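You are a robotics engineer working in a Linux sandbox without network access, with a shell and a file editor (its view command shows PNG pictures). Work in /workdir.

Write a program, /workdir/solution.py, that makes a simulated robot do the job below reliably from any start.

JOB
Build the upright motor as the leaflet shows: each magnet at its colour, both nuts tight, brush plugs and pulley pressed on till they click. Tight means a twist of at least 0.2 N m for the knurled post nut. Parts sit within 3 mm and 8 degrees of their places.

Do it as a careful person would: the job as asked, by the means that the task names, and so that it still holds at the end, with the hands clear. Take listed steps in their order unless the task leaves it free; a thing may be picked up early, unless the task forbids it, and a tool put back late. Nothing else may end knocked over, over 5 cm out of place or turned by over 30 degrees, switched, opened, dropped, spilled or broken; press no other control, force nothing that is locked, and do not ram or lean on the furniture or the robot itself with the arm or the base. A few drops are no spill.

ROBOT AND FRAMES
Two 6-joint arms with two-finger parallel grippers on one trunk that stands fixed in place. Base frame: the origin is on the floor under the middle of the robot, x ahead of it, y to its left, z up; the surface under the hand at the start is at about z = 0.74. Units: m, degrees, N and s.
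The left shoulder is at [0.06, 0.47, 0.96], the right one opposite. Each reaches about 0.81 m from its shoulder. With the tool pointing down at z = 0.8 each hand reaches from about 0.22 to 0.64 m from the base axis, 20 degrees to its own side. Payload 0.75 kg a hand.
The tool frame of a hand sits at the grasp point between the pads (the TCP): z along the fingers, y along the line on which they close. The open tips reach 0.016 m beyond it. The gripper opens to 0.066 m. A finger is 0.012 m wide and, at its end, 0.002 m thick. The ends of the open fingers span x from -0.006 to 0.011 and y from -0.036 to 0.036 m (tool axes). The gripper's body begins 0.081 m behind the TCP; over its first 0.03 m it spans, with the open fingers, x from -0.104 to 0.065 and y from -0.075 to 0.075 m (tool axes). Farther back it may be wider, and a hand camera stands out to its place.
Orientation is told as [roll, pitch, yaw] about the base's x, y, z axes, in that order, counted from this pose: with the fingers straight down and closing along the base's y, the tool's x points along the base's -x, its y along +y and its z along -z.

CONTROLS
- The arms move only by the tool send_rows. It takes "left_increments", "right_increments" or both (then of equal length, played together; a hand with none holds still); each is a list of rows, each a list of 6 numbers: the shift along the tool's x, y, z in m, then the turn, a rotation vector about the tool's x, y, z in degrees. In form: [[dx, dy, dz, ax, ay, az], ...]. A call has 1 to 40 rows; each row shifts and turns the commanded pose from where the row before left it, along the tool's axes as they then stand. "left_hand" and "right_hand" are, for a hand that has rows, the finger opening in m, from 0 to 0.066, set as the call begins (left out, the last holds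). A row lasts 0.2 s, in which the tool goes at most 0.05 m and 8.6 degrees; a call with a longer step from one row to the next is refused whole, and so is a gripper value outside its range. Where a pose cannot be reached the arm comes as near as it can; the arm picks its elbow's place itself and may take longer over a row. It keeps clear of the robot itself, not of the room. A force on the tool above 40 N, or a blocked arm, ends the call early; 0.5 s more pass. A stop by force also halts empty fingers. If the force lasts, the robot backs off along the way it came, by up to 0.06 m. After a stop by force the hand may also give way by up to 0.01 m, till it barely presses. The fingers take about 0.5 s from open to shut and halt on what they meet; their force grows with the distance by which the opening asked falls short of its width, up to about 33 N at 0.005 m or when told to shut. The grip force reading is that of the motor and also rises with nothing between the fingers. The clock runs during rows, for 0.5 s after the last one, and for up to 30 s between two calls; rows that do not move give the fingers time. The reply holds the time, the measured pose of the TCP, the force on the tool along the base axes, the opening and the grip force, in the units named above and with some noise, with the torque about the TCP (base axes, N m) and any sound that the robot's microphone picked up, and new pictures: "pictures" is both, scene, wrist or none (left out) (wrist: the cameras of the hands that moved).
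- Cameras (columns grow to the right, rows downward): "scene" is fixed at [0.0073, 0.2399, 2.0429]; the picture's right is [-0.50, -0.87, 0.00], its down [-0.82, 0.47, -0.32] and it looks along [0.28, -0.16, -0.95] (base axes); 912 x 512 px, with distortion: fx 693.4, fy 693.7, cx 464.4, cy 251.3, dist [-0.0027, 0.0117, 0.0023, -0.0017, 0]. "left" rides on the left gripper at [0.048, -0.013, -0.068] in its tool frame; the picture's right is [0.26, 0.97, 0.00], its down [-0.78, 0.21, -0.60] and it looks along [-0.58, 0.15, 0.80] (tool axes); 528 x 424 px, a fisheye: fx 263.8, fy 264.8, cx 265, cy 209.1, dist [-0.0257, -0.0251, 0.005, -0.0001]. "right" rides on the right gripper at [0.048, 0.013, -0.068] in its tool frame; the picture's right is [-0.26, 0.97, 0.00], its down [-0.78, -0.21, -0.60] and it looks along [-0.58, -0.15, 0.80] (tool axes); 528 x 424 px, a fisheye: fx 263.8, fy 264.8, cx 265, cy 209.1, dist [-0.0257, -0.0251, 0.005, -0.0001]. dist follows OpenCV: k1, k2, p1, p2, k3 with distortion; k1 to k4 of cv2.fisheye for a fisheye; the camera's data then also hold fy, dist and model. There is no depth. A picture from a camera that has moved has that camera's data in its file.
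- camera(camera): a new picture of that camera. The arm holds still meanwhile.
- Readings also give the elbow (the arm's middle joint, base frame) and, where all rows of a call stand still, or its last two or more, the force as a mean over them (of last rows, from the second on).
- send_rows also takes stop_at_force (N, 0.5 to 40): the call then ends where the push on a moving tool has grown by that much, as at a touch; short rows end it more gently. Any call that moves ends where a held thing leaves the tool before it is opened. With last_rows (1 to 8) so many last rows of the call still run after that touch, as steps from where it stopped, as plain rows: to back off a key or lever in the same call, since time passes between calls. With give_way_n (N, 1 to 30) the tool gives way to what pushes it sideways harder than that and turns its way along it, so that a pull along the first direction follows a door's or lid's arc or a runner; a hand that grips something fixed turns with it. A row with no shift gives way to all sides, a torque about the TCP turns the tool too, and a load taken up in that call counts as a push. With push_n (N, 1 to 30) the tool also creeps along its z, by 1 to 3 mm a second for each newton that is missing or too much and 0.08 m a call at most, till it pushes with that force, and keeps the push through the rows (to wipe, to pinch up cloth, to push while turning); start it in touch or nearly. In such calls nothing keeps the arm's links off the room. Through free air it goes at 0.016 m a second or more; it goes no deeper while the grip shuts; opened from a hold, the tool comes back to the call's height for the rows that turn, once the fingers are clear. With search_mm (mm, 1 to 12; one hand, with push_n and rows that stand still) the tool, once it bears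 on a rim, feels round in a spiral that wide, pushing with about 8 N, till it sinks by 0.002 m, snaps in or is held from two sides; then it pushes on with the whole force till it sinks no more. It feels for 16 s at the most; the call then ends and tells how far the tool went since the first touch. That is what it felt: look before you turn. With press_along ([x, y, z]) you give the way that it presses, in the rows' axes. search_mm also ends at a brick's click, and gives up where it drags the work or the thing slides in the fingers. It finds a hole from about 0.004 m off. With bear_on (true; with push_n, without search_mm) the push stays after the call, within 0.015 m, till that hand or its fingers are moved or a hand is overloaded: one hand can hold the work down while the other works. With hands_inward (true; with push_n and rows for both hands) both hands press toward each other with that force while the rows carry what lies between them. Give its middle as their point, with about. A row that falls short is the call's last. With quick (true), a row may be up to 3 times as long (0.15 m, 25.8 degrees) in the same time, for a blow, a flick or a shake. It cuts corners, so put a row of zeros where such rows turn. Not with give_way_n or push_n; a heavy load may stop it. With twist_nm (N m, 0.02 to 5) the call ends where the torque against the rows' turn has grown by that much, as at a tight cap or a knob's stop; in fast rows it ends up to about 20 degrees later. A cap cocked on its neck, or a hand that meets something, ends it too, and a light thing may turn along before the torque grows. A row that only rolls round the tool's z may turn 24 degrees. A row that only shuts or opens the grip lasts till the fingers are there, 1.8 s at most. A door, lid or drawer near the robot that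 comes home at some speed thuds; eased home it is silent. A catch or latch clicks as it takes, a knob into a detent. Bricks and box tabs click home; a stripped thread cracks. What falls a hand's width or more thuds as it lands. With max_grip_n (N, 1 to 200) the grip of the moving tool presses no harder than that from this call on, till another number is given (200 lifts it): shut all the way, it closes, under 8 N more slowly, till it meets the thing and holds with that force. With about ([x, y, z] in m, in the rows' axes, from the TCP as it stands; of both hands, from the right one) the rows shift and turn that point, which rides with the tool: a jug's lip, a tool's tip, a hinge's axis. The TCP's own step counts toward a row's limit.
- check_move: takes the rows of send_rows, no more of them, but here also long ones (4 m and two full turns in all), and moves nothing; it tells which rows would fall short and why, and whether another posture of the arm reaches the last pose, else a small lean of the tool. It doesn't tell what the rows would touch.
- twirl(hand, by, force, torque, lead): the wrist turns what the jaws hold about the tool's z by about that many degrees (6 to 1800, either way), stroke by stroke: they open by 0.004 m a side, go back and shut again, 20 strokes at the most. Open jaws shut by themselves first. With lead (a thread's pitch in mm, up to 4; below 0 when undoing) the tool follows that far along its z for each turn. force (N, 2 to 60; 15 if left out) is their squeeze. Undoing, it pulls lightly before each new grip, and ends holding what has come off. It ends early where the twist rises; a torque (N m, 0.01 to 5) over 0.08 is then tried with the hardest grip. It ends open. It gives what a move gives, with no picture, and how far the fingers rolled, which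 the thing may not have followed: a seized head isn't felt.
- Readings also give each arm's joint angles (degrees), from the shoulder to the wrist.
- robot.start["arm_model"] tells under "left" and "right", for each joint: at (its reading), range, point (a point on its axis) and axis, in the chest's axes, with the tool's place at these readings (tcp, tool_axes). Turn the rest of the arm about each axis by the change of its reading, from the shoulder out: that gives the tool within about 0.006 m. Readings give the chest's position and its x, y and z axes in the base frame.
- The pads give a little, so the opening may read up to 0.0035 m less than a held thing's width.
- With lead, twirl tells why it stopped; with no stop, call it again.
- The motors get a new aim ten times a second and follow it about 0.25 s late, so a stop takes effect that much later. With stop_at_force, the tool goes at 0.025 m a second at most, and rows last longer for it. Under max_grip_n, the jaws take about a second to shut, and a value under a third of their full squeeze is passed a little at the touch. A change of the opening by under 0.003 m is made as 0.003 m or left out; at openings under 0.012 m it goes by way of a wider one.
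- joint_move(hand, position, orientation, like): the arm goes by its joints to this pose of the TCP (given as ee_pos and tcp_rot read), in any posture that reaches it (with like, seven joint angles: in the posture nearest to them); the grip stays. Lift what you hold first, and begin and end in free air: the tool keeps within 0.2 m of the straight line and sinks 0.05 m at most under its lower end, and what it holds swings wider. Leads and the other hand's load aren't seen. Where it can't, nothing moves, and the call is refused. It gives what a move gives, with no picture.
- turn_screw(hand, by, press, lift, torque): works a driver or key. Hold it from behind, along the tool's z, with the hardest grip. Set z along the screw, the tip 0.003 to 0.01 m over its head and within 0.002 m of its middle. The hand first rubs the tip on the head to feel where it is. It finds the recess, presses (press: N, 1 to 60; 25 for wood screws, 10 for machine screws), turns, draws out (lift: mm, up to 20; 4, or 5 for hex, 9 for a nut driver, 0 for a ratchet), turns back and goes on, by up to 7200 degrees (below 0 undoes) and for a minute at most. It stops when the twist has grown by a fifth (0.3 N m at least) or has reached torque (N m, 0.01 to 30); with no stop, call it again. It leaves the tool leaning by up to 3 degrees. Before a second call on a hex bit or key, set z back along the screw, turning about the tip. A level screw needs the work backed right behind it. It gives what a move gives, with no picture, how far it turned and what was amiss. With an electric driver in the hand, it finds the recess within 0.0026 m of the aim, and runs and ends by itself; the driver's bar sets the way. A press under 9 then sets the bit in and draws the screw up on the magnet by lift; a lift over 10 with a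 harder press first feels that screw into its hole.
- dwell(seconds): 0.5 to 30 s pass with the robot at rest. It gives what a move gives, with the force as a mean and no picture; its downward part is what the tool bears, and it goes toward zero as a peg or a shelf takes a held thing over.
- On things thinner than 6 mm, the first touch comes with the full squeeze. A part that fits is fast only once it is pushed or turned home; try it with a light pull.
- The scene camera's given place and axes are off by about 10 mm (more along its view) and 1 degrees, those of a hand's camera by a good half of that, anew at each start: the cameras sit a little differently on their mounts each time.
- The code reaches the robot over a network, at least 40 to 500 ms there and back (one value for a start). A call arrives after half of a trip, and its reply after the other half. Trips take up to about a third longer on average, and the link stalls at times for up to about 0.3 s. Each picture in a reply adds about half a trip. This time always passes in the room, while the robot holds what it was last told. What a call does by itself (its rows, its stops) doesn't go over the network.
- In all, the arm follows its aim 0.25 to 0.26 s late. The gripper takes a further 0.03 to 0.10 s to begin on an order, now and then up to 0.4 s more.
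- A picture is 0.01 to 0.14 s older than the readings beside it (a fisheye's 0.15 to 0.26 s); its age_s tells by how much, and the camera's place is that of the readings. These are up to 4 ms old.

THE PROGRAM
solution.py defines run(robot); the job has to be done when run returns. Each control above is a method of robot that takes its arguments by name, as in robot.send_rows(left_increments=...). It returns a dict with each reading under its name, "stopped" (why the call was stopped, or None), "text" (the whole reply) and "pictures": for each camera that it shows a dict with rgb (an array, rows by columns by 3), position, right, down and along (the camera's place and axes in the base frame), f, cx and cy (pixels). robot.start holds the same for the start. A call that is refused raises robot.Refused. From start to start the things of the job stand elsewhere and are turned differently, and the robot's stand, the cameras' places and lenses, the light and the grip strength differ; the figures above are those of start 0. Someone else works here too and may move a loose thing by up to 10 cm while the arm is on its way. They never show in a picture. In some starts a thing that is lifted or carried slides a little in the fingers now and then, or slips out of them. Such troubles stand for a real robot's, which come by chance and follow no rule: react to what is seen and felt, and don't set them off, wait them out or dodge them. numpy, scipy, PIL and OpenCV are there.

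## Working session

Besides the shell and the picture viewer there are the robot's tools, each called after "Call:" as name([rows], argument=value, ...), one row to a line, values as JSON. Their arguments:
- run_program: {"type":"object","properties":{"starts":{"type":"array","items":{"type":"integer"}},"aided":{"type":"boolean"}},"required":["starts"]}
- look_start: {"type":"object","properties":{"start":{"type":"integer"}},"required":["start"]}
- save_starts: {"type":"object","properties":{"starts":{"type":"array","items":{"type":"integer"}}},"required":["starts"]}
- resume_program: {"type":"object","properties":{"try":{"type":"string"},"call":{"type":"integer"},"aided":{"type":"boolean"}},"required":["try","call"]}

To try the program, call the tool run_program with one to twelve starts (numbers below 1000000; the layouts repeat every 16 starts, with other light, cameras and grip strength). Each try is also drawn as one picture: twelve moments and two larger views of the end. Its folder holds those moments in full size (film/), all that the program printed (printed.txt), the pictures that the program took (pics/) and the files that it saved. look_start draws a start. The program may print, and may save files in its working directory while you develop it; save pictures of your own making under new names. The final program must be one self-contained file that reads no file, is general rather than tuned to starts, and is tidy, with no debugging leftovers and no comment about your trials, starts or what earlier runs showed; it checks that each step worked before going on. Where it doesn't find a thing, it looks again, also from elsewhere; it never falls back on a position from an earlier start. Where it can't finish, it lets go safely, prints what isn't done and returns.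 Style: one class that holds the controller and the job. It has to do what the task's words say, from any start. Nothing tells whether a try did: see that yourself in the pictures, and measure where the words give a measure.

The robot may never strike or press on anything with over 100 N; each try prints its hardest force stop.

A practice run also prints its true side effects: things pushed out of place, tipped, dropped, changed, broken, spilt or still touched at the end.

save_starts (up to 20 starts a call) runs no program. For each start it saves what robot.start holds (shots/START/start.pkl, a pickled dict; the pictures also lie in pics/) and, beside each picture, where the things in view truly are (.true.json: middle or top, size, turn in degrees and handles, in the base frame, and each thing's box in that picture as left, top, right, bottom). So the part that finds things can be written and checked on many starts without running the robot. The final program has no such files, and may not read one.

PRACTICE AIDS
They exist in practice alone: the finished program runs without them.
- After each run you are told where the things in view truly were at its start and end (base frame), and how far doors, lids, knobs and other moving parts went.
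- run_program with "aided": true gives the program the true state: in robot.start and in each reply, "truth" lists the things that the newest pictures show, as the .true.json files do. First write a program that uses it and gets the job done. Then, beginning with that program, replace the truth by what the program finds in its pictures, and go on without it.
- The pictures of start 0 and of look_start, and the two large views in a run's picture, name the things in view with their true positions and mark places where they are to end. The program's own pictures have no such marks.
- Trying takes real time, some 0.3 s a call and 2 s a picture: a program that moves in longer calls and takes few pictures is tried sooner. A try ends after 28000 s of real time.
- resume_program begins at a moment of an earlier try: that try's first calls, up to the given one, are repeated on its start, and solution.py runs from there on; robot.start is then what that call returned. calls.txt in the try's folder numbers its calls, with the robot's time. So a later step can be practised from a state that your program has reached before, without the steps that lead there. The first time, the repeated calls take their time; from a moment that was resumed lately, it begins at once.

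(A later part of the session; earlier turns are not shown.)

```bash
        self.travel(hand, self.reachable(hand, shift(z=25) @ pose @ part.grip))
        self.refit_held(hand, self.look(hand))
        self.glide(hand, shift(z=8) @ pose @ part.grip)
        self.settle(hand, shift(z=8) @ pose @ part.grip, 2.0, 3)
        self.glide(hand, shift(z=-3) @ pose @ part.grip, pace=2)
        self.debug('set down', None, None, None, to_six(invert(pose) @ self.carried(hand)))
        self.let_go(hand, shift(*self.carried(hand)[:2, 3] - pose[:2, 3]) @ pose)

    def empty_hands(self):
        for hand, arm in self.arms.items():
            if arm.held:
                self.set_down(hand, arm.held.home)

    # ---------------------------------------------------------- putting a part in

    def over_seat(self, seat, height, host=None):
        """The true pose of a part on its way down to its seat, at a height over the table."""
        pose = shift(z=height - seat[2, 3]) @ seat
        result = self.foot @ pose
        if host:
            result[:2, 3] = (self.parts[host].pose @ invert(self.parts[host].seat) @ pose)[:2, 3]
        return result

    def align(self, hand, seat):
        """Holds the part just over its first mouth and measures both anew."""
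        part = self.arms[hand].held
        height, _, host = part.mouths[0]
        self.travel(hand, self.reachable(hand, self.over_seat(seat, height + 18, host) @ part.grip, 594))
        for hover, tolerance in ((12, 2.5), (6, 1.2), (6, 1.2)):
            before = self.over_seat(seat, height + hover, host) @ part.grip
            self.settle(hand, before, tolerance, point=invert(part.grip)[:3, 3])
            view = self.look(hand)
            seen = self.refit_held(hand, view)
            self.refit_motor(view)
            if host:
                self.refit_host(self.parts[host], view)
            change = to_six(invert(before) @ self.over_seat(seat, height + hover, host) @ part.grip)
            if seen and hover == 6 and length(change) < 1.2:
                return
        if not seen:
            raise RuntimeError(f'the {part.name} cannot be made out between the fingers')

    def thread(self, hand, mouth, play, lift, doubt):
        """Pecks about a mouth, a true point, ever deeper, until the held part's lower end sinks in."""
        arm, part = self.arms[hand], self.arms[hand].held
        point, spots = invert(part.grip)[:3, 3], lattice((4.5, 4.5), (0.3, 0.3))
        sight = mouth[:2] - apply(self.tool(hand), arm.mount[:3, 3])[:2]
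        belief = np.exp(-0.5 * (length(spots) ** 2 - 0.6 * (spots @ sight / length(sight)) ** 2) / doubt ** 2)
        nearby = length(spots[:, None] - spots) < play
        at = self.carried(hand)[:3, 3] - mouth
        q = joints(arm.shoulder, shift(z=-5.2 - at[2]) @ arm.command)
        for _ in range(9):
            aim = spots[(nearby @ belief).argmax()]
            q = self.steer(hand, q, point, np.r_[0.7 * (aim - at[:2]), -0.4])
            self.bounce(hand, q, lift)
            at = self.carried(hand)[:3, 3] - mouth
            self.debug('peck', None, None, None, (mouth[2] - self.table, aim, at, self.reply[hand + '_wrist_force']))
            if at[2] < -2.3:
                excess = at[:2] * max(1 - 0.7 * play / length(at[:2]), 0)
                part.grip = invert(shift(*-excess) @ self.carried(hand)) @ self.tool(hand)
                return True
            belief *= 1 - 0.8 * np.exp(-0.5 * (length(spots - at[:2]) / (0.6 * play)) ** 2)
        return False

    def lower(self, hand, goal):
        """Lowers the held part toward a true pose, and tells how far above it the part has stayed."""
        self.glide(hand, shift(*goal[:3, 3] - self.carried(hand)[:3, 3]) @ self.tool(hand), pace=3)
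        self.debug('lower', None, None, None, (goal[2, 3] - self.table, self.carried(hand)[:3, 3] - goal[:3, 3], self.reply[hand + '_wrist_force']))
        return self.carried(hand)[2, 3] - goal[2, 3]

    def enter(self, hand, seat, doubt):
        """Takes the held part through its mouths and down to its seat. Tells whether it is seen to have got there."""
        part = self.arms[hand].held
        top = part.mouths[0][0]
        for height, play, host in part.mouths:
            if height < top and self.lower(hand, self.over_seat(seat, height + 3, host)) > 6:
                return False
            lift = 27 if height == top else min(top - height + 9, 27)
            if not self.thread(hand, self.over_seat(seat, height, host)[:3, 3], play, lift, doubt):
                return False
        for depth in (3, 5):
            self.lower(hand, self.over_seat(seat, seat[2, 3] + part.kind.proud - depth, host))
            self.refit_held(hand, self.look(hand))
            pose = self.foot @ seat
            self.debug('bedded', None, None, None, to_six(invert(pose) @ self.carried(hand)))
            if self.carried(hand)[2, 3] - pose[2, 3] < part.kind.proud + 2.6:
                return lines_up(part.kind, pose, self.carried(hand), 1.5)
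        return False

    def put_in(self, hand, seat):
        part, self.clicked = self.arms[hand].held, False
        for doubt in (0.9, 1.4, 2.0):
            self.align(hand, seat)
            if self.enter(hand, seat, doubt) or self.clicked:
                break
        else:
            raise RuntimeError(f'the {part.name} does not go in')
        if part.kind is PULLEY:
            self.press(hand, apply(invert(part.grip), part.kind.hold), 30)
        part.fitted = True
        self.let_go(hand, self.foot @ shift(z=part.kind.proud) @ part.seat)
        self.check_seated(hand, part, part.kind.proud)

    def bring(self, part):
        """Takes a loose part to its seat, by way of the table where one carry will not do."""
        for _ in range(4):
            plan = self.plan_carry(part)
            self.pick(part, plan)
            if plan.seat is not None:
                self.put_in(plan.hand, plan.seat)
                return
            self.set_down(plan.hand, plan.end)
        raise RuntimeError(f'the {part.name} gets no nearer to its place')

    # ---------------------------------------------------------- pressing home

    def press(self, hand, point, most):
        """Presses down ever harder at a point on the tool, until something clicks."""
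        q = self.aims(hand)
        for force in range(5, most + 1, 5):
            if self.clicked or not self.send(hand, [self.loaded(hand, q, point, force)], rest=2, may_stop=True):
                break
            self.debug('press', None, None, None, (force, apply(invert(self.foot) @ self.tool(hand), point), self.reply[hand + '_wrist_force']))
        self.send(hand, [q], may_stop=True)

    def press_home(self, part):
        """Presses on a part with the fingertips; they straddle the shaft that comes through the pulley."""
        top, opening = [0, 0, 2 * part.kind.middle[2]], 9 if part.kind is PULLEY else 0
        hand, tool = self.stance_over(part, apply(part.pose, top), opening)
        self.make_way_for(hand)
        self.travel(hand, self.reachable(hand, shift(z=30) @ tool), 40)
        self.gap_under(part, self.look(hand))
        tool = shift(*apply(part.pose, top) - apply(tool, FINGERTIP)) @ tool
        self.glide(hand, shift(z=9) @ tool, opening=opening)
        self.settle(hand, shift(z=9) @ tool, tries=7)
        self.glide(hand, shift(z=-2) @ tool, pace=2)
        self.press(hand, FINGERTIP, 45)
        self.lift(hand, 40)
        self.squeeze(hand, 40)
        self.check_seated(hand, part, 0)
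        if not self.clicked:
            raise RuntimeError(f'the {part.name} has not clicked')

    # ---------------------------------------------------------- the nuts

    def nut_stance(self, hand, nut, height):
        """Tool pose with the wrist's axis through a nut and the fingertips at a height, as upright as the arm reaches."""
        shoulder, at = self.arms[hand].shoulder, apply(self.foot, [*nut.seat[:2, 3], height])
        lean = np.degrees(np.arcsin(max(length(at[:2] - shoulder[:2]) - 582, 0) / (WRIST_TO_TCP + FINGERTIP[2])))
        return shift(*at) @ turn('z', heading(at - shoulder)) @ turn('y', -lean) @ POINTING_DOWN @ shift(z=-FINGERTIP[2])

    def wind_back(self, hand, nut):
        """Opens, turns the wrist back for a stroke and corrects what the arm has drifted from the nut."""
        point = FINGERTIP * [0, 0, 1]
        for attempt in range(4):
            off = apply(self.tool(hand), point) - apply(self.nut_stance(hand, nut, 90.5), point)
            if attempt and length(off) < 2:
                break
            q = self.steer(hand, self.aims(hand), point, -0.6 * off * (attempt or self.opening(hand) < 30 and 0.7) ** 0)
            self.send(hand, [q], opening=NUT_OPENING)
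            self.roll(hand, -140 - q[5], 23, wait=3 if attempt else 0)
        self.debug('centred', None, None, None, (attempt, off))

    def tighten(self, hand, nut):
        """Turns a nut with the hardest grip, pressing down to hold the foot. Tells whether the twist was reached."""
        aims = self.aims(hand)
        self.roll(hand, -15 - aims[5], 23)
        self.settle(hand, self.nut_stance(hand, nut, 88) @ turn('z', -15) @ shift(-2.5), 1.4)
        self.squeeze(hand, 0, max_grip_n=200)
        q, gripped = self.aims(hand), self.opening(hand) > NUT.width - 4
        self.send(hand, [self.loaded(hand, q, FINGERTIP, 11)], rest=2)
        self.debug('loaded', None, None, None, (self.opening(hand), apply(invert(self.foot) @ self.tool(hand), FINGERTIP), self.reply[hand + '_wrist_force']))
        stopped = self.roll(hand, 36, 1.5, twist_nm=TIGHT)
        self.debug('tightened', None, None, None, (self.opening(hand), self.angles(hand)[5], np.dot(self.reply[hand + '_torque'], self.reading(hand)[:3, 2]), apply(invert(self.foot) @ self.tool(hand), FINGERTIP)))
        self.send(hand, [np.r_[q[:5], self.angles(hand)[5]]], may_stop=True)
        self.squeeze(hand, NUT_OPENING)
        self.bounce(hand, np.r_[aims[:5], self.angles(hand)[5]])
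        return gripped and 'torque' in str(stopped)

    def screw_down(self, nut):
        """Runs a nut down its stud in strokes of a light grip, then tightens it."""
        hand = self.nearer_hand(nut.pose)
        self.make_way_for(hand)
        self.travel(hand, self.reachable(hand, self.nut_stance(hand, nut, 118), 594), NUT_OPENING)
        self.refit_motor(self.look(hand))
        self.glide(hand, self.nut_stance(hand, nut, 95), pace=4)
        self.settle(hand, self.nut_stance(hand, nut, 95), 1.5)
        signs = 0
        for _ in range(24):
            self.wind_back(hand, nut)
            gap = self.gap_under(nut, self.look(hand))
            if gap == np.inf:
                self.check_seated(hand, nut, NUT.proud)
                raise RuntimeError(f'the {nut.name} was out of sight')
            signs = signs + (gap < 0.5) if gap < 2.5 else 0
            if signs > 2 and self.tighten(hand, nut):
                self.lift(hand, 30)
                self.check_seated(hand, nut, 0)
                return
            if signs > 2:
                self.wind_back(hand, nut)
            signs += 3 * bool(self.roll(hand, 280, 14, wait=7, opening=0, max_grip_n=7, twist_nm=0.06))
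        raise RuntimeError(f'the {nut.name} does not get tight')

    # ---------------------------------------------------------- the job

    def install(self, part):
        """Does one step of the leaflet, and begins it anew after a mishap. Tells whether it is done."""
        for _ in range(6):
            try:
                self.empty_hands()
                self.find(part)
                if not part.fitted:
                    self.bring(part)
                if part.kind.fastening == 'screw':
                    self.screw_down(part)
                elif part.kind.fastening == 'press' and not self.clicked:
                    self.press_home(part)
                return True
            except RuntimeError as mishap:
                print(f'{part.name}: {mishap}')
                self.debug('MISHAP', None, None, None, mishap)
        return False

    def stand_clear(self):
        for _ in range(3):
            try:
                self.empty_hands()
                for hand in HANDS:
                    self.park(hand)
                return
            except RuntimeError as mishap:
                print(f'while standing clear: {mishap}')

    def build(self):
        to_do = [name for name, *_ in STEPS]
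        while to_do and self.install(self.parts[to_do[0]]):
            self.debug('DONE', None, None, None, to_do[0])
            del to_do[0]
        self.stand_clear()
        print('Not done: ' + ', '.join(to_do) if to_do else 'The motor is built.')


def run(robot):
    MotorBuilder(robot).build()
E
python3 - <<'E'
p='/workdir/src/c_vision.py'; s=open(p).read()
s=s.replace('''def make_view(picture, camera, obstacles=()):
    """A hand camera's picture, its pose, and the (body, pose) pairs that stand in front of it."""''','''def make_view(picture):
    """A hand camera's picture, with its pose and the (body, pose) pairs that stand in front of it."""''')
s=s.replace("camera=camera, obstacles=list(obstacles), maps={})","camera=np.eye(4), obstacles=[], maps={})")
s=s.replace("return refit_foot(view, pose, FOOT, 5)","return refit_foot(view, pose, 5)").replace("def refit_foot(view, pose, body, doubt, others=()):","def refit_foot(view, pose, doubt, others=()):")
s=s.replace("pose = search([view], body, [pose], lattice((doubt,) * 3, (doubt / 5,) * 3), 1.2, others)[0]\n    return fit([view], body, pose,","pose = search([view], FOOT, [pose], lattice((doubt,) * 3, (doubt / 5,) * 3), 1.2, others)[0]\n    return fit([view], FOOT, pose,")
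s=s.replace("make_view(picture, np.eye(4)), fingers","make_view(picture), fingers").replace("    return Record(pose=invert(found.pose), support=found.support)","    return invert(found.pose)")
open(p,'w').write(s)
p='/workdir/src/d_parts.py'; s=open(p).read()
s=s.replace('''def grips_on(''','''def lines_up(kind, seat, pose, lenience=1.0):
    """Whether a pose lies straight over a seat."""
    off = to_six(invert(seat) @ pose)
    spin = 0 if kind.spins is ALL_ROUND else off[5]
    return length(off[:2]) < 2.6 * lenience and np.hypot(length(off[3:5]), spin) < 7 * lenience


def grips_on(''')
open(p,'w').write(s)
p='/workdir/src/g_handling.py'; s=open(p).read()
s=s.replace("-0.6 * off * (attempt or self.opening(hand) < 30 and 0.7) ** 0)","-0.5 * off)")
s=s.replace("""        self.glide(hand, self.nut_stance(hand, nut, 95), pace=4)
        self.settle(hand, self.nut_stance(hand, nut, 95), 1.5)
""","""        self.glide(hand, self.nut_stance(hand, nut, 95), pace=4)
        self.settle(hand, self.nut_stance(hand, nut, 95), 1.5)
        self.roll(hand, -140 - self.aims(hand)[5], 23, wait=3)  # the arm sags onto its aim while the wrist turns
""")
open(p,'w').write(s)
E
cat > dev/rig.py <<'E'
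"""dev harness: logs calls, checkpoints the builder"""
import pickle, numpy as np, time, os, cv2, glob
cv2.setNumThreads(1)
np.set_printoptions(precision=2, suppress=True, linewidth=200)
class Logged:
    base=0
    def __init__(s, robot):
        s._r=robot; s.start=robot.start; s.Refused=robot.Refused; s.log=[dict(name='start',kw={},r=robot.start,tag='')]; s.tag=''
    def __getattr__(s,name):
        def f(**kw):
            r=getattr(s._r,name)(**kw); s.log.append(dict(name=name,kw=kw,r=r,tag=s.tag)); return r
        return f
    def save(s): pickle.dump(s.log,open('log.pkl','wb'))
def truth(r,name): return [t for t in r.get('truth',[]) if name in t['name']]
def true_pose(t):
    """pose of a part (my frames) from a truth entry"""
    import motor as m
    c=np.array(t['centre'])*1e3; n=t['name']; yaw=t['yaw']; h=t['size'][2]*1e3
    if 'foot' in n or 'block' in n: yaw+=90
    if 'plug' in n and c[2]<750: return m.shift(*c)@m.turn('z',yaw)@m.turn('y',-90)@m.shift(z=-15.5)
    if 'plug' in n: h=31
    M=m.shift(*c)@m.turn('z',yaw)@m.shift(z=-h/2)
    return M@m.shift(-19.5) if 'magnet' in n else M
def layout(s):
    import json
    d={}
    for f in glob.glob(f'/workdir/shots/{s%16}/pics/*.true.json'):
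        for t in json.load(open(f))['things']:
            if 'centre' in t and 'size' in t: d[(t['name'],tuple(t['centre']))]=t
    return list(d.values())
def true_poses(things,correct=np.eye(4)):
    import motor as m
    out={}
    for name in [s[0] for s in m.STEPS]+['parts block']:
        key={'ring':'yoke ring','left nut':'nut','right nut':'nut','left plug':'brush plug','right plug':'brush plug'}.get(name,name)
        T=sorted([t for t in things if key in t['name']],key=lambda t:-t['centre'][1])
        if T: out[name]=correct@true_pose(T[-1] if 'right' in name else T[0])
    return out
def fill(b,things,correct=np.eye(4)):
    import motor as m
    for k,v in true_poses(things,correct).items(): b.parts[k].pose=v
    b.area=m.Delaunay(np.vstack([[pose[:2,3] for _,pose in b.scenery()],b.foot[:2,3]+m.lattice((100,150),(100,150))]))
def overlay(view,body,pose,others=(),out=420,half=None):
    import motor as m
    _,uv,_,_=m.visible_edges(view,body,pose,others)
    if not len(uv): uv=np.array([[264.,212]]); half=200
    c=(uv.min(0)+uv.max(0))/2; half=half or (uv.max(0)-uv.min(0)).max()/2+14; s=out/2/half
    im=cv2.warpAffine(view.lens['rgb'][:,:,::-1],np.array([[-s,0,out/2+s*c[0]],[0,-s,out/2+s*c[1]]]),(out,out),flags=cv2.INTER_CUBIC)
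    im=(255*(im/255.)**.75).astype(np.uint8)
    for u in uv: cv2.circle(im,tuple(int(v) for v in (out/2-(u-c)*s)*4),3,(0,255,0),-1,cv2.LINE_8,2)
    return im
KINDS='RING RED_MAGNET BLUE_MAGNET ARMATURE COLLAR BRIDGE NUT PLUG PULLEY BLOCK'.split()
def instrument(b,R,folder='dbg'):
    os.makedirs(folder,exist_ok=True); out=open('debug.txt','a')
    def debug(tag,view,body,found,info=None):
        n=len(R.log)-1+R.base; line=f"{n} {tag} "+(f"sup {found.support:.2f} n {found.seen:.0f} " if found is not None else '')+(' '.join(str(x if isinstance(x,(str,list,bool)) else np.round(x,2)) for x in info) if isinstance(info,tuple) else str(info))
        if tag=='DONE':
            line+=f" t={b.reply['time_s']:.0f} "+str([(t['name'][:9],(np.array(t['centre'])*1e3).round().astype(int).tolist(),t['yaw'],t.get('tilt')) for t in [t for l in R.log if l['r'].get('pictures') for t in [l['r'].get('truth',[])]][-1] if (info.split()[-1] in t['name'] or 'foot' in t['name']) and 'centre' in t and 'size' in t])
        out.write(line+'\n'); out.flush()
        if tag in('DONE','MISHAP','route'): checkpoint(b,R,f'{n:04d}')
        if view is not None:
            im=overlay(view,body,found.pose); cv2.putText(im,f'{n} {tag} {found.support:.2f}',(4,14),0,.5,(0,0,255),1); cv2.imwrite(f"{folder}/{n:04d}_{tag.replace(' ','_')}.jpg",im)
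    b.debug=debug
def checkpoint(b,R,name):
    d={k:v for k,v in b.__dict__.items() if k not in('robot','debug','reply')}
    import sys; m=sys.modules[type(b).__module__]
    kinds={id(getattr(m,k)):k for k in KINDS}
    class P(pickle.Pickler):
        def persistent_id(s,o): return kinds.get(id(o))
    with open(f'ck_{name}.pkl','wb') as f: P(f).dump((d,len(R.log)-1+R.base))
def restore(b,R,path):
    import motor as m
    class U(pickle.Unpickler):
        def persistent_load(s,k): return getattr(m,k.upper(),None)
    d,R.base=U(open(path,'rb')).load(); b.__dict__.update(d); b.robot=R; b.reply=R.start
def notes(r): return [l for l in r['text'].split('\n') if not l.startswith(('left_','right_','chest','left joints','right joints'))]
def all_truth(log):
    d={}
    for l in log:
        for t in l['r'].get('truth',[]):
            if 'centre' in t and 'size' in t: d.setdefault((t['name'],tuple(np.round(t['centre'],2))),t)
    return list(d.values())
E
python3 - <<'E'
p='/workdir/dev/dims.py'; s=open(p).read()
a=s.index("class Fake:"); z=s.index("def dimfit")
s=s[:a]+'''import sys, motor
class Fake:
    def __init__(s,start): s.start=start
def blank(start=None):
    old=MotorBuilder.camera_mount; MotorBuilder.camera_mount=lambda s,h:shift(48,-13*HANDS[h],-68)
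    b=MotorBuilder(Fake(start or pickle.load(open('/workdir/shots/0/start.pkl','rb')))); MotorBuilder.camera_mount=old; return b
def rundir(run): return glob.glob(f'/workdir/runs/{run}*')[0]
def builder(run,n):
    """state at the last checkpoint at or before call n"""
    b=blank(); f=rundir(run)+'/ck_cal.pkl' if n=='cal' else [f for f in sorted(glob.glob(rundir(run)+'/ck_0*.pkl')+glob.glob(rundir(run)+'/ck_1*.pkl')) if int(f[-8:-4])<=n][-1]
    restore(b,b.robot,f); return b
def log_of(run): return pickle.load(open(rundir(run)+'/log.pkl','rb'))
def view_at(b,L,n,base=0):
    r=L[n-base]['r']; b.reply=r; hand=[h for h in r['pictures'] if h!='scene'][0]
    v=make_view(r['pictures'][hand]); v.hand,v.angles,v.jaws,v.n=hand,b.angles(hand),fingers(b.opening(hand)),n
    return b.situate(v)
def talk(b): b.debug=lambda tag,view,body,found,info=None: print(tag,f"sup {found.support:.2f} n {found.seen:.0f}" if found else '',*([x if isinstance(x,(str,list,bool)) else np.round(x,2) for x in info] if isinstance(info,tuple) else [info]))
'''+s[z:]
open(p,'w').write(s)
E
cat > dev/surv.py <<'E'
from dims import *
def load(run):
    L=log_of(run); b=builder(run,'cal'); b.parts=blank().parts
    N=[n for n,l in enumerate(L) if l['tag']=='survey' and l['r'].get('pictures')]
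    for n in N:
        v=view_at(b,L,n)
        if not any(h==v.hand and np.allclose(q,b.angles(h)) for h,q,_ in b.sightings):
            f=refit_foot(v,b.foot,8)
            if f.support>.7 and f.seen>100: b.note_sighting(v,f.pose)
    V=[view_at(b,L,n) for n in N]; T=all_truth(L[:N[-1]+1])
    return b,V,true_poses(T,b.foot@invert(true_pose([t for t in T if 'foot' in t['name']][0])))
RUNS=['027_start%d'%n for n in (19,25,28,30,34,39,45,58)]+['026_start0','026_start6']
if __name__=='__main__':
    for run in RUNS[int(sys.argv[1])::int(sys.argv[2])]:
        b,V,T=load(run); M={}; b.debug=lambda tag,view,body,found,info=None: M.__setitem__(info[0],found.merit); t0=time.time()
        b.spot_parts(V,list(b.parts.values()),b.foot[:2,3]+[15,15],(230,315)); out=[]
        for k,p in b.parts.items():
            if p.pose is None: out.append(f'{k}:MISSING {M[k]:.2f}'); continue
            e=min((length(apply(p.pose,p.kind.middle)-apply(t,p.kind.middle)),length(p.pose[:3,2]-t[:3,2])*57) for kk,t in T.items() if b.parts[kk].kind is p.kind)
            out.append(f"{k.split()[-1][:4]} {M[k]:.2f}/{e[0]:.1f}"+(f'/{e[1]:.0f}d' if e[1]>1.5 else ''))
        print(run[4:],*out,f'{time.time()-t0:.0f}s',flush=True)
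E
./build; ./py dev/surv.py 0 2 > /tmp/o1 2>&1 & ./py dev/surv.py 1 2 > /tmp/o2 2>&1; wait; cat /tmp/o1 /tmp/o2
```

```text
start19 ring 0.66/1.0 magn 0.86/0.2 magn 0.74/0.6 arma 0.78/1.1 coll 0.87/0.8 brid 0.89/1.1 nut 0.90/0.8 nut 0.87/0.8 plug 0.83/0.6/81d plug 0.83/1.2 pull 0.73/0.5 bloc 0.70/0.5 20s
start28 ring 0.64/0.4 magn 0.84/0.7 magn 0.79/0.6 arma 0.77/0.5 coll 0.86/0.1 brid 0.87/0.8 nut 0.83/1.2 nut 0.77/1.2 plug 0.85/1.0 plug 0.84/1.0 pull 0.78/0.6 bloc 0.72/0.8 19s
start34 ring 0.68/1.0 magn 0.87/1.3 magn 0.77/0.8 arma 0.70/1.8 coll 0.86/0.5 brid 0.93/0.6 nut 0.77/0.4 nut 0.73/0.7 plug 0.73/0.5 plug 0.69/1.0 pull 0.63/2.0 bloc 0.71/1.0 19s
start45 ring 0.59/1.1 magn 0.77/1.0 magn 0.79/1.0 arma 0.79/0.6 coll 0.80/0.7 brid 0.84/1.2 nut 0.88/0.4 nut 0.77/1.0 plug 0.82/1.2 plug 0.82/0.6 pull 0.70/0.6 bloc 0.72/1.3 20s
start0 ring 0.63/0.4 magn 0.75/0.6 magn 0.78/0.9 arma 0.74/1.1 coll 0.81/1.3 brid 0.87/0.5 nut 0.71/0.9 nut 0.64/0.8 plug 0.82/0.5 plug 0.79/1.0 pull 0.69/1.2 bloc 0.67/0.3 16s
start25 ring 0.73/1.0 magn 0.78/0.7 magn 0.82/0.6 arma 0.81/0.4 coll 0.87/0.7 brid 0.89/1.6 nut 0.85/0.7 nut 0.84/0.8 plug 0.86/0.8 plug 0.86/0.5 pull 0.80/0.5 bloc 0.70/0.4 19s
start30 ring 0.72/0.9 magn 0.82/0.5 magn 0.85/0.9 arma 0.75/1.3 coll 0.83/0.6 brid 0.92/0.8 nut 0.83/0.5 nut 0.83/0.7 plug 0.78/0.4 plug 0.74/0.5 pull 0.79/1.1 bloc 0.69/0.9 21s
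start39 ring 0.60/0.8 magn 0.82/0.4 magn 0.75/1.1 arma 0.76/0.9 coll 0.80/0.9 brid 0.74/0.9 nut 0.80/0.8 nut 0.79/1.1 plug 0.77/0.7 plug 0.77/1.1 pull 0.74/0.8 bloc 0.62/0.6 21s
start58 ring 0.72/1.1 magn 0.83/0.7 magn 0.84/0.9 arma 0.77/0.3 coll 0.84/0.9 brid 0.89/1.2 nut 0.85/0.8 nut 0.83/0.3 plug 0.82/0.7 plug 0.79/0.9 pull 0.77/0.5 bloc 0.72/0.5 19s
start6 ring 0.67/0.6 magn 0.58/0.7 magn 0.83/0.5 arma 0.81/0.7 coll 0.77/0.9 brid 0.82/0.3 nut 0.84/0.4 nut 0.80/0.9 plug 0.87/0.6 plug 0.86/1.0 pull 0.81/0.5 bloc 0.72/0.8 17s
```

```bash
cd /workdir && ls && wc -l src/*.py dev/*.py
```

```text
build
dev
pics
py
runs
shots
show
solution.py
src
src_026
start0
v
   103 src/a_geometry.py
   175 src/b_shapes.py
   241 src/c_vision.py
   155 src/d_parts.py
   367 src/e_control.py
   219 src/f_seeing.py
   288 src/g_handling.py
    20 dev/bot.py
    53 dev/dims.py
    30 dev/fake.py
    37 dev/geofit.py
    66 dev/kin.py
    10 dev/models.py
    31 dev/mont.py
  1548 dev/motor.py
    18 dev/plot.py
    82 dev/rig.py
    58 dev/sol_026.py
    21 dev/surv.py
   183 dev/vis.py
  3705 total
```

```bash
cd /workdir && cat src/a_geometry.py src/b_shapes.py
```

```text
"""Builds the upright motor. Lengths are in mm and angles in degrees; poses are 4 x 4 matrices."""
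from functools import cache
from itertools import product
from types import SimpleNamespace as Record

import cv2
import numpy as np
from scipy.optimize import least_squares
from scipy.spatial import ConvexHull, Delaunay, KDTree
from scipy.spatial.transform import Rotation

# ------------------------------------------------------------------ poses and arm kinematics

UPPER_ARM, ELBOW_BEND = np.hypot(300, 60), np.degrees(np.arctan2(60, 300))
FOREARM, WRIST_TO_TCP = 300.0, 199.7
POINTING_DOWN = np.diag([-1.0, 1, -1, 1])


def shift(x=0.0, y=0.0, z=0.0):
    pose = np.eye(4)
    pose[:3, 3] = x, y, z
    return pose


def turn(axis, angle):
    i, j = {'x': (1, 2), 'y': (2, 0), 'z': (0, 1)}[axis]
    pose = np.eye(4)
    pose[i, i] = pose[j, j] = np.cos(np.radians(angle))
    pose[j, i] = np.sin(np.radians(angle))
    pose[i, j] = -pose[j, i]
    return pose


def from_six(six):
    """Pose from a shift and a rotation vector."""
    pose = shift(*six[:3])
    pose[:3, :3] = cv2.Rodrigues(np.radians(np.asarray(six[3:], float)))[0]
    return pose


def to_six(pose):
    return np.r_[pose[:3, 3], Rotation.from_matrix(pose[:3, :3]).as_rotvec(degrees=True)]


def invert(pose):
    result = np.eye(4)
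    result[:3, :3] = pose[:3, :3].T
    result[:3, 3] = -pose[:3, 3] @ pose[:3, :3]
    return result


def apply(pose, points):
    return np.asarray(points, float) @ pose[:3, :3].T + pose[:3, 3]


def blend(a, b, share):
    """The pose that lies a share of the straight way from a to b."""
    return a @ from_six(share * to_six(invert(a) @ b))


def length(vectors):
    return np.linalg.norm(vectors, axis=-1)


def heading(vector):
    return np.degrees(np.arctan2(vector[1], vector[0]))


def wrap(angle):
    return (angle + 180) % 360 - 180


def tilt(pose):
    return np.degrees(np.arccos(np.clip(pose[2, 2], -1, 1)))


def lattice(spans, steps):
    axes = [np.arange(-(span // step), span // step + 1) * step for span, step in zip(spans, steps)]
    return np.stack([a.ravel() for a in np.meshgrid(*axes, indexing='ij')], 1)


def forward(shoulder, q):
    """Tool pose for the joint angles waist, shoulder, elbow, forearm roll, wrist pitch, wrist roll."""
    return (shift(*shoulder) @ turn('z', q[0]) @ turn('y', q[1]) @ shift(60, 0, 300) @ turn('y', q[2] - 90)
            @ shift(FOREARM) @ turn('x', q[3]) @ turn('y', q[4]) @ turn('x', q[5]) @ shift(WRIST_TO_TCP)
            @ turn('y', 90))


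def joints(shoulder, tool):
    """Joint angles for one tool pose or an array of them; out of reach the elbow comes out straight."""
    wrist = tool[..., :3, 3] - WRIST_TO_TCP * tool[..., :3, 2] - shoulder
    waist = np.arctan2(wrist[..., 1], wrist[..., 0])
    bend = np.arccos(np.clip((length(wrist) ** 2 - UPPER_ARM ** 2 - FOREARM ** 2) / (2 * UPPER_ARM * FOREARM), -1, 1))
    rise = (np.arctan2(wrist[..., 2], length(wrist[..., :2]))
            + np.arctan2(FOREARM * np.sin(bend), UPPER_ARM + FOREARM * np.cos(bend)))
    c, s, cd, sd = np.cos(waist), np.sin(waist), np.cos(bend - rise), np.sin(bend - rise)
    forearm = np.stack([np.stack(row, -1) for row in ((c * cd, s * cd, -sd), (-s, c, 0 * c), (c * sd, s * sd, cd))], -2)
    w = forearm @ tool[..., :3, :3]
    q = np.degrees(np.stack([waist, np.pi / 2 - rise, bend, np.arctan2(w[..., 1, 2], -w[..., 2, 2]),
                             np.arccos(np.clip(w[..., 0, 2], -1, 1)), np.arctan2(w[..., 0, 1], -w[..., 0, 0])], -1))
    return q + [0, -ELBOW_BEND, ELBOW_BEND, 0, 0, 0]


# ------------------------------------------------------------------ shapes
# A body is a list of solids. Edges are rows of point, tangent and weight.

def arc_edge(at, radius, z, step, start=0, end=360):
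    count = max(int(np.radians(end - start) * round(radius) / step), 3 if end - start < 360 else 14)
    a = np.radians(start + (end - start) * (np.arange(count) + 0.5) / count)
    return np.c_[at[0] + radius * np.cos(a), at[1] + radius * np.sin(a), z + 0 * a, -np.sin(a), np.cos(a), 0 * a]


def line_edge(a, b, step):
    a, way = np.array(a, float), np.subtract(b, a)
    count = max(int(round(length(way)) / step), 1)
    return np.c_[a + np.outer((np.arange(count) + 0.5) / count, way), np.tile(way / (length(way) + 1e-9), (count, 1))]


def polar(radius, angle):
    return radius * np.array([np.cos(np.radians(angle)), np.sin(np.radians(angle))])


def prism(radius, low, high, at=(0, 0), half=None, bore=0, holes=(), arc=None, edges='top bottom sides',
          step=1.5, weight=1.0):
    """An upright cylinder, tube or piece of a tube; with half, a box whose corners have that radius."""
    at = np.array(at, float)
    core = np.zeros(2) if half is None else np.subtract(half, radius)
    start, end = arc or (0, 360)
    if half is None:
        corners = [(at, start, end)]
    else:
        corners = [(at + core * np.sign(polar(1, a + 45)), a, a + 90) for a in (0, 90, 180, 270)]

    def rim(z, with_holes):
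        parts = [arc_edge(centre, radius, z, step, a, b) for centre, a, b in corners if radius > 1]
        if half is not None:
            parts += [line_edge([*(corners[i - 1][0] + polar(radius, a)), z], [*(centre + polar(radius, a)), z], step)
                      for i, (centre, a, _) in enumerate(corners)]
        if bore and (with_holes or bore > 10):
            parts.append(arc_edge(at, bore, z, step, start, end))
        parts += [line_edge([*(at + polar(bore, a)), z], [*(at + polar(radius, a)), z], step) for a in arc or ()]
        return parts + [arc_edge((x, y), r, z, 1.2) for x, y, r in holes if with_holes]

    lines = [np.zeros((0, 6))]
    lines += rim(high, True) if 'top' in edges else []
    lines += rim(low, 'hole' in edges) if 'bottom' in edges else []
    if 'sides' in edges:
        lines += [line_edge([*(at + polar(r, a)), low], [*(at + polar(r, a)), high], step)
                  for a in arc or () for r in (bore, radius)]
    lines = np.vstack(lines)
    skin = np.vstack(rim(0, False))[::max(round(2.5 / step), 1), :3]
    skin = np.vstack([skin + [0, 0, z] for z in np.linspace(low, high, int((high - low) / 4) + 2)])
    solid = Record(planes=None, radius=radius, low=low, high=high, at=at, core=core, bore=bore, holes=holes, arc=arc,
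                   corners=corners if 'sides' in edges else [], step=step, weight=weight,
                   lines=np.c_[lines, np.full(len(lines), weight)])
    lid = lattice(core + radius, (5, 5))
    lid = lid[within(solid, lid, 0)] + at
    solid.skin = np.vstack([skin, np.c_[lid, np.full(len(lid), high)]])
    return solid


def convex(vertices, lines=()):
    lines = np.vstack([np.zeros((0, 6)), *lines])
    return Record(planes=np.unique(ConvexHull(vertices).equations.round(6), axis=0), skin=np.array(vertices, float),
                  corners=[], lines=np.c_[lines, np.ones(len(lines))])


def within(solid, points, pad):
    """Which points, given from a prism's axis, lie in its cross-section."""
    inside = length(np.maximum(np.abs(points) - solid.core, 0)) < solid.radius + pad
    if solid.bore:
        inside &= length(points) > solid.bore - pad
    for x, y, r in solid.holes:
        inside &= length(points + solid.at - (x, y)) > r - pad
    if solid.arc:
        off = wrap(np.degrees(np.arctan2(points[..., 1], points[..., 0])) - sum(solid.arc) / 2)
        inside &= np.abs(off) < (solid.arc[1] - solid.arc[0]) / 2 + np.degrees(pad / solid.radius)
    return inside


def outline(body, eye):
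    """A body's edges, with the outlines that its round sides have from the eye."""
    found = []
    for solid in body:
        found.append(solid.lines)
        for centre, start, end in solid.corners:
            way = eye[:2] - centre
            if length(way) > 1.05 * solid.radius:
                for side in (1, -1):
                    angle = heading(way) + side * np.degrees(np.arccos(solid.radius / length(way)))
                    if (angle - start) % 360 <= end - start:
                        point = centre + polar(solid.radius, angle)
                        line = line_edge([*point, solid.low], [*point, solid.high], solid.step)
                        found.append(np.c_[line, np.full(len(line), solid.weight)])
    return np.vstack(found)


def hidden(body, points, eye, pad=-0.15):
    """Which points have a solid of the body between them and the eye."""
    result = np.zeros(len(points), bool)
    way = eye - points
    rise, run = np.where(np.abs(way[:, 2]) < 1e-6, 1e-6, way[:, 2]), length(way[:, :2]) ** 2 + 1e-9
    for solid in body:
        if solid.planes is not None:
            rate = way @ solid.planes[:, :3].T
            t = (pad - points @ solid.planes[:, :3].T - solid.planes[:, 3]) / np.where(np.abs(rate) < 1e-9, 1e-9, rate)
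            result |= np.where(rate < 0, t, 0).max(1).clip(0) < np.where(rate >= 0, t, 1).min(1).clip(None, 1)
        elif solid.high - solid.low > 0.35:
            origin = points[:, :2] - solid.at
            b = (origin * way[:, :2]).sum(1)
            square = b * b - run * (length(origin) ** 2 - (length(solid.core) + solid.radius + pad) ** 2)
            root = np.sqrt(np.maximum(square, 0))
            low, high = (solid.low - pad - points[:, 2]) / rise, (solid.high + pad - points[:, 2]) / rise
            enter = np.maximum(np.maximum((-b - root) / run, np.minimum(low, high)), 0)
            leave = np.minimum(np.minimum((-b + root) / run, np.maximum(low, high)), 1)
            i = np.flatnonzero((square > 0) & (leave > enter) & ~result)
            if len(i):
                t = enter[i, None] + (leave - enter)[i, None] * np.linspace(0.01, 0.99, 14)
                result[i] = within(solid, origin[i, None] + t[..., None] * way[i, None, :2], pad).any(1)
    return result


def skin_of(body):
    return np.vstack([solid.skin for solid in body])


def finger(side):
    """One finger, with its inner face at y = 0."""
    def mirrored(points):
        return np.array(points, float) * [1, side, 1]

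    a, b, c, d, e = mirrored([(-1.53, -0.06, 16), (8.13, -0.06, 16), (8.13, 2.22, 16), (-23.55, 6.09, -44),
                              (16.12, 19.55, -24)])
    lines = [line_edge(a + (b - a) * 0.12, b + (a - b) * 0.12, 0.85), line_edge(a + (d - a) * 0.02, d, 1.55),
             line_edge(c + (e - c) * 0.03, e, 1.4)]
    blade = [(x, y, 16) for x in (-1.53, 8.13) for y in (-0.06, 2.22)]
    blade += [(x, y, -64) for x in (-30.9, 24.1) for y in (8.1, 36.9)]
    root = [(x, y, z) for x, z in ((17.5, -36), (25.5, -41), (31.5, -46), (33.5, -56), (31.5, -70), (0, -80),
                                   (-34.5, -80), (-28.5, -58)) for y in (7, 9 - z / 2)]
    return [convex(mirrored(blade), lines), convex(mirrored(root))]


FINGERS = {side: finger(side) for side in (1, -1)}


def fingers(opening):
    body = []
    for side, solids in FINGERS.items():
        offset = np.array([0, side * opening / 2, 0])
        for solid in solids:
            planes = solid.planes.copy()
            planes[:, 3] -= planes[:, :3] @ offset
            body.append(Record(planes=planes, skin=solid.skin + offset, corners=[],
                               lines=solid.lines + [*offset, 0, 0, 0, 0]))
    return body


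HOUSING = [convex([(x, side * y, z) for x, y, z in corners for side in (1, -1)]) for corners in (
    [(side * x, y, z) for side in (1, -1) for x, y in ((23, 75), (34, 20)) for z in (-75, -95)],
    [(-20, 15, -100), (-103, 23, -93), (-113, 23, -120), (-70, 23, -140), (-20, 15, -135)],
    [(30, 25, -72), (52, 25, -65), (64, 25, -76), (60, 25, -90), (30, 25, -90)],
    [(x, 32, z) for x in (-30, 30) for z in (-95, -230)])]
HOUSING_CORNERS = skin_of(HOUSING)

PLATE_TOP, POST_Y, POST_TOP, STUD_TOP = 14.0, 46.0, 74.5, 92.0
FOOT_FACE = [prism(7, 5, 10, half=(45.1, 65.1), step=3, weight=0.4),
             prism(0, 14, 14.1, at=(-37.05, 0), half=(4.7, 26.2), edges='top', step=2),
             prism(25.1, 14, 14.4, edges='top'),
             *[prism(5.9, 14, 14.1, at=(-25.05, y), half=(10.9, 10.9), edges='top', step=2) for y in (45.4, -45.4)]]
FOOT = [*FOOT_FACE,
        prism(7, 9, 13.9, half=(42, 62), edges='', step=3),
        prism(7.6, 14.4, 23.5, bore=3.2, edges='top sides'),
        prism(19, 14.4, 22.6, bore=16.45, edges='top', weight=0.5),
        *[prism(24.4, 14.4, 22.6, bore=19, arc=(a - 38, a + 38), edges='top', weight=0.5) for a in (0, 180)],
        *[prism(4.84, 14, POST_TOP, at=(0, y), step=2) for y in (POST_Y, -POST_Y)],
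        *[prism(2.96, POST_TOP, 90.8, at=(0, y), edges='top sides') for y in (POST_Y, -POST_Y)]]
```

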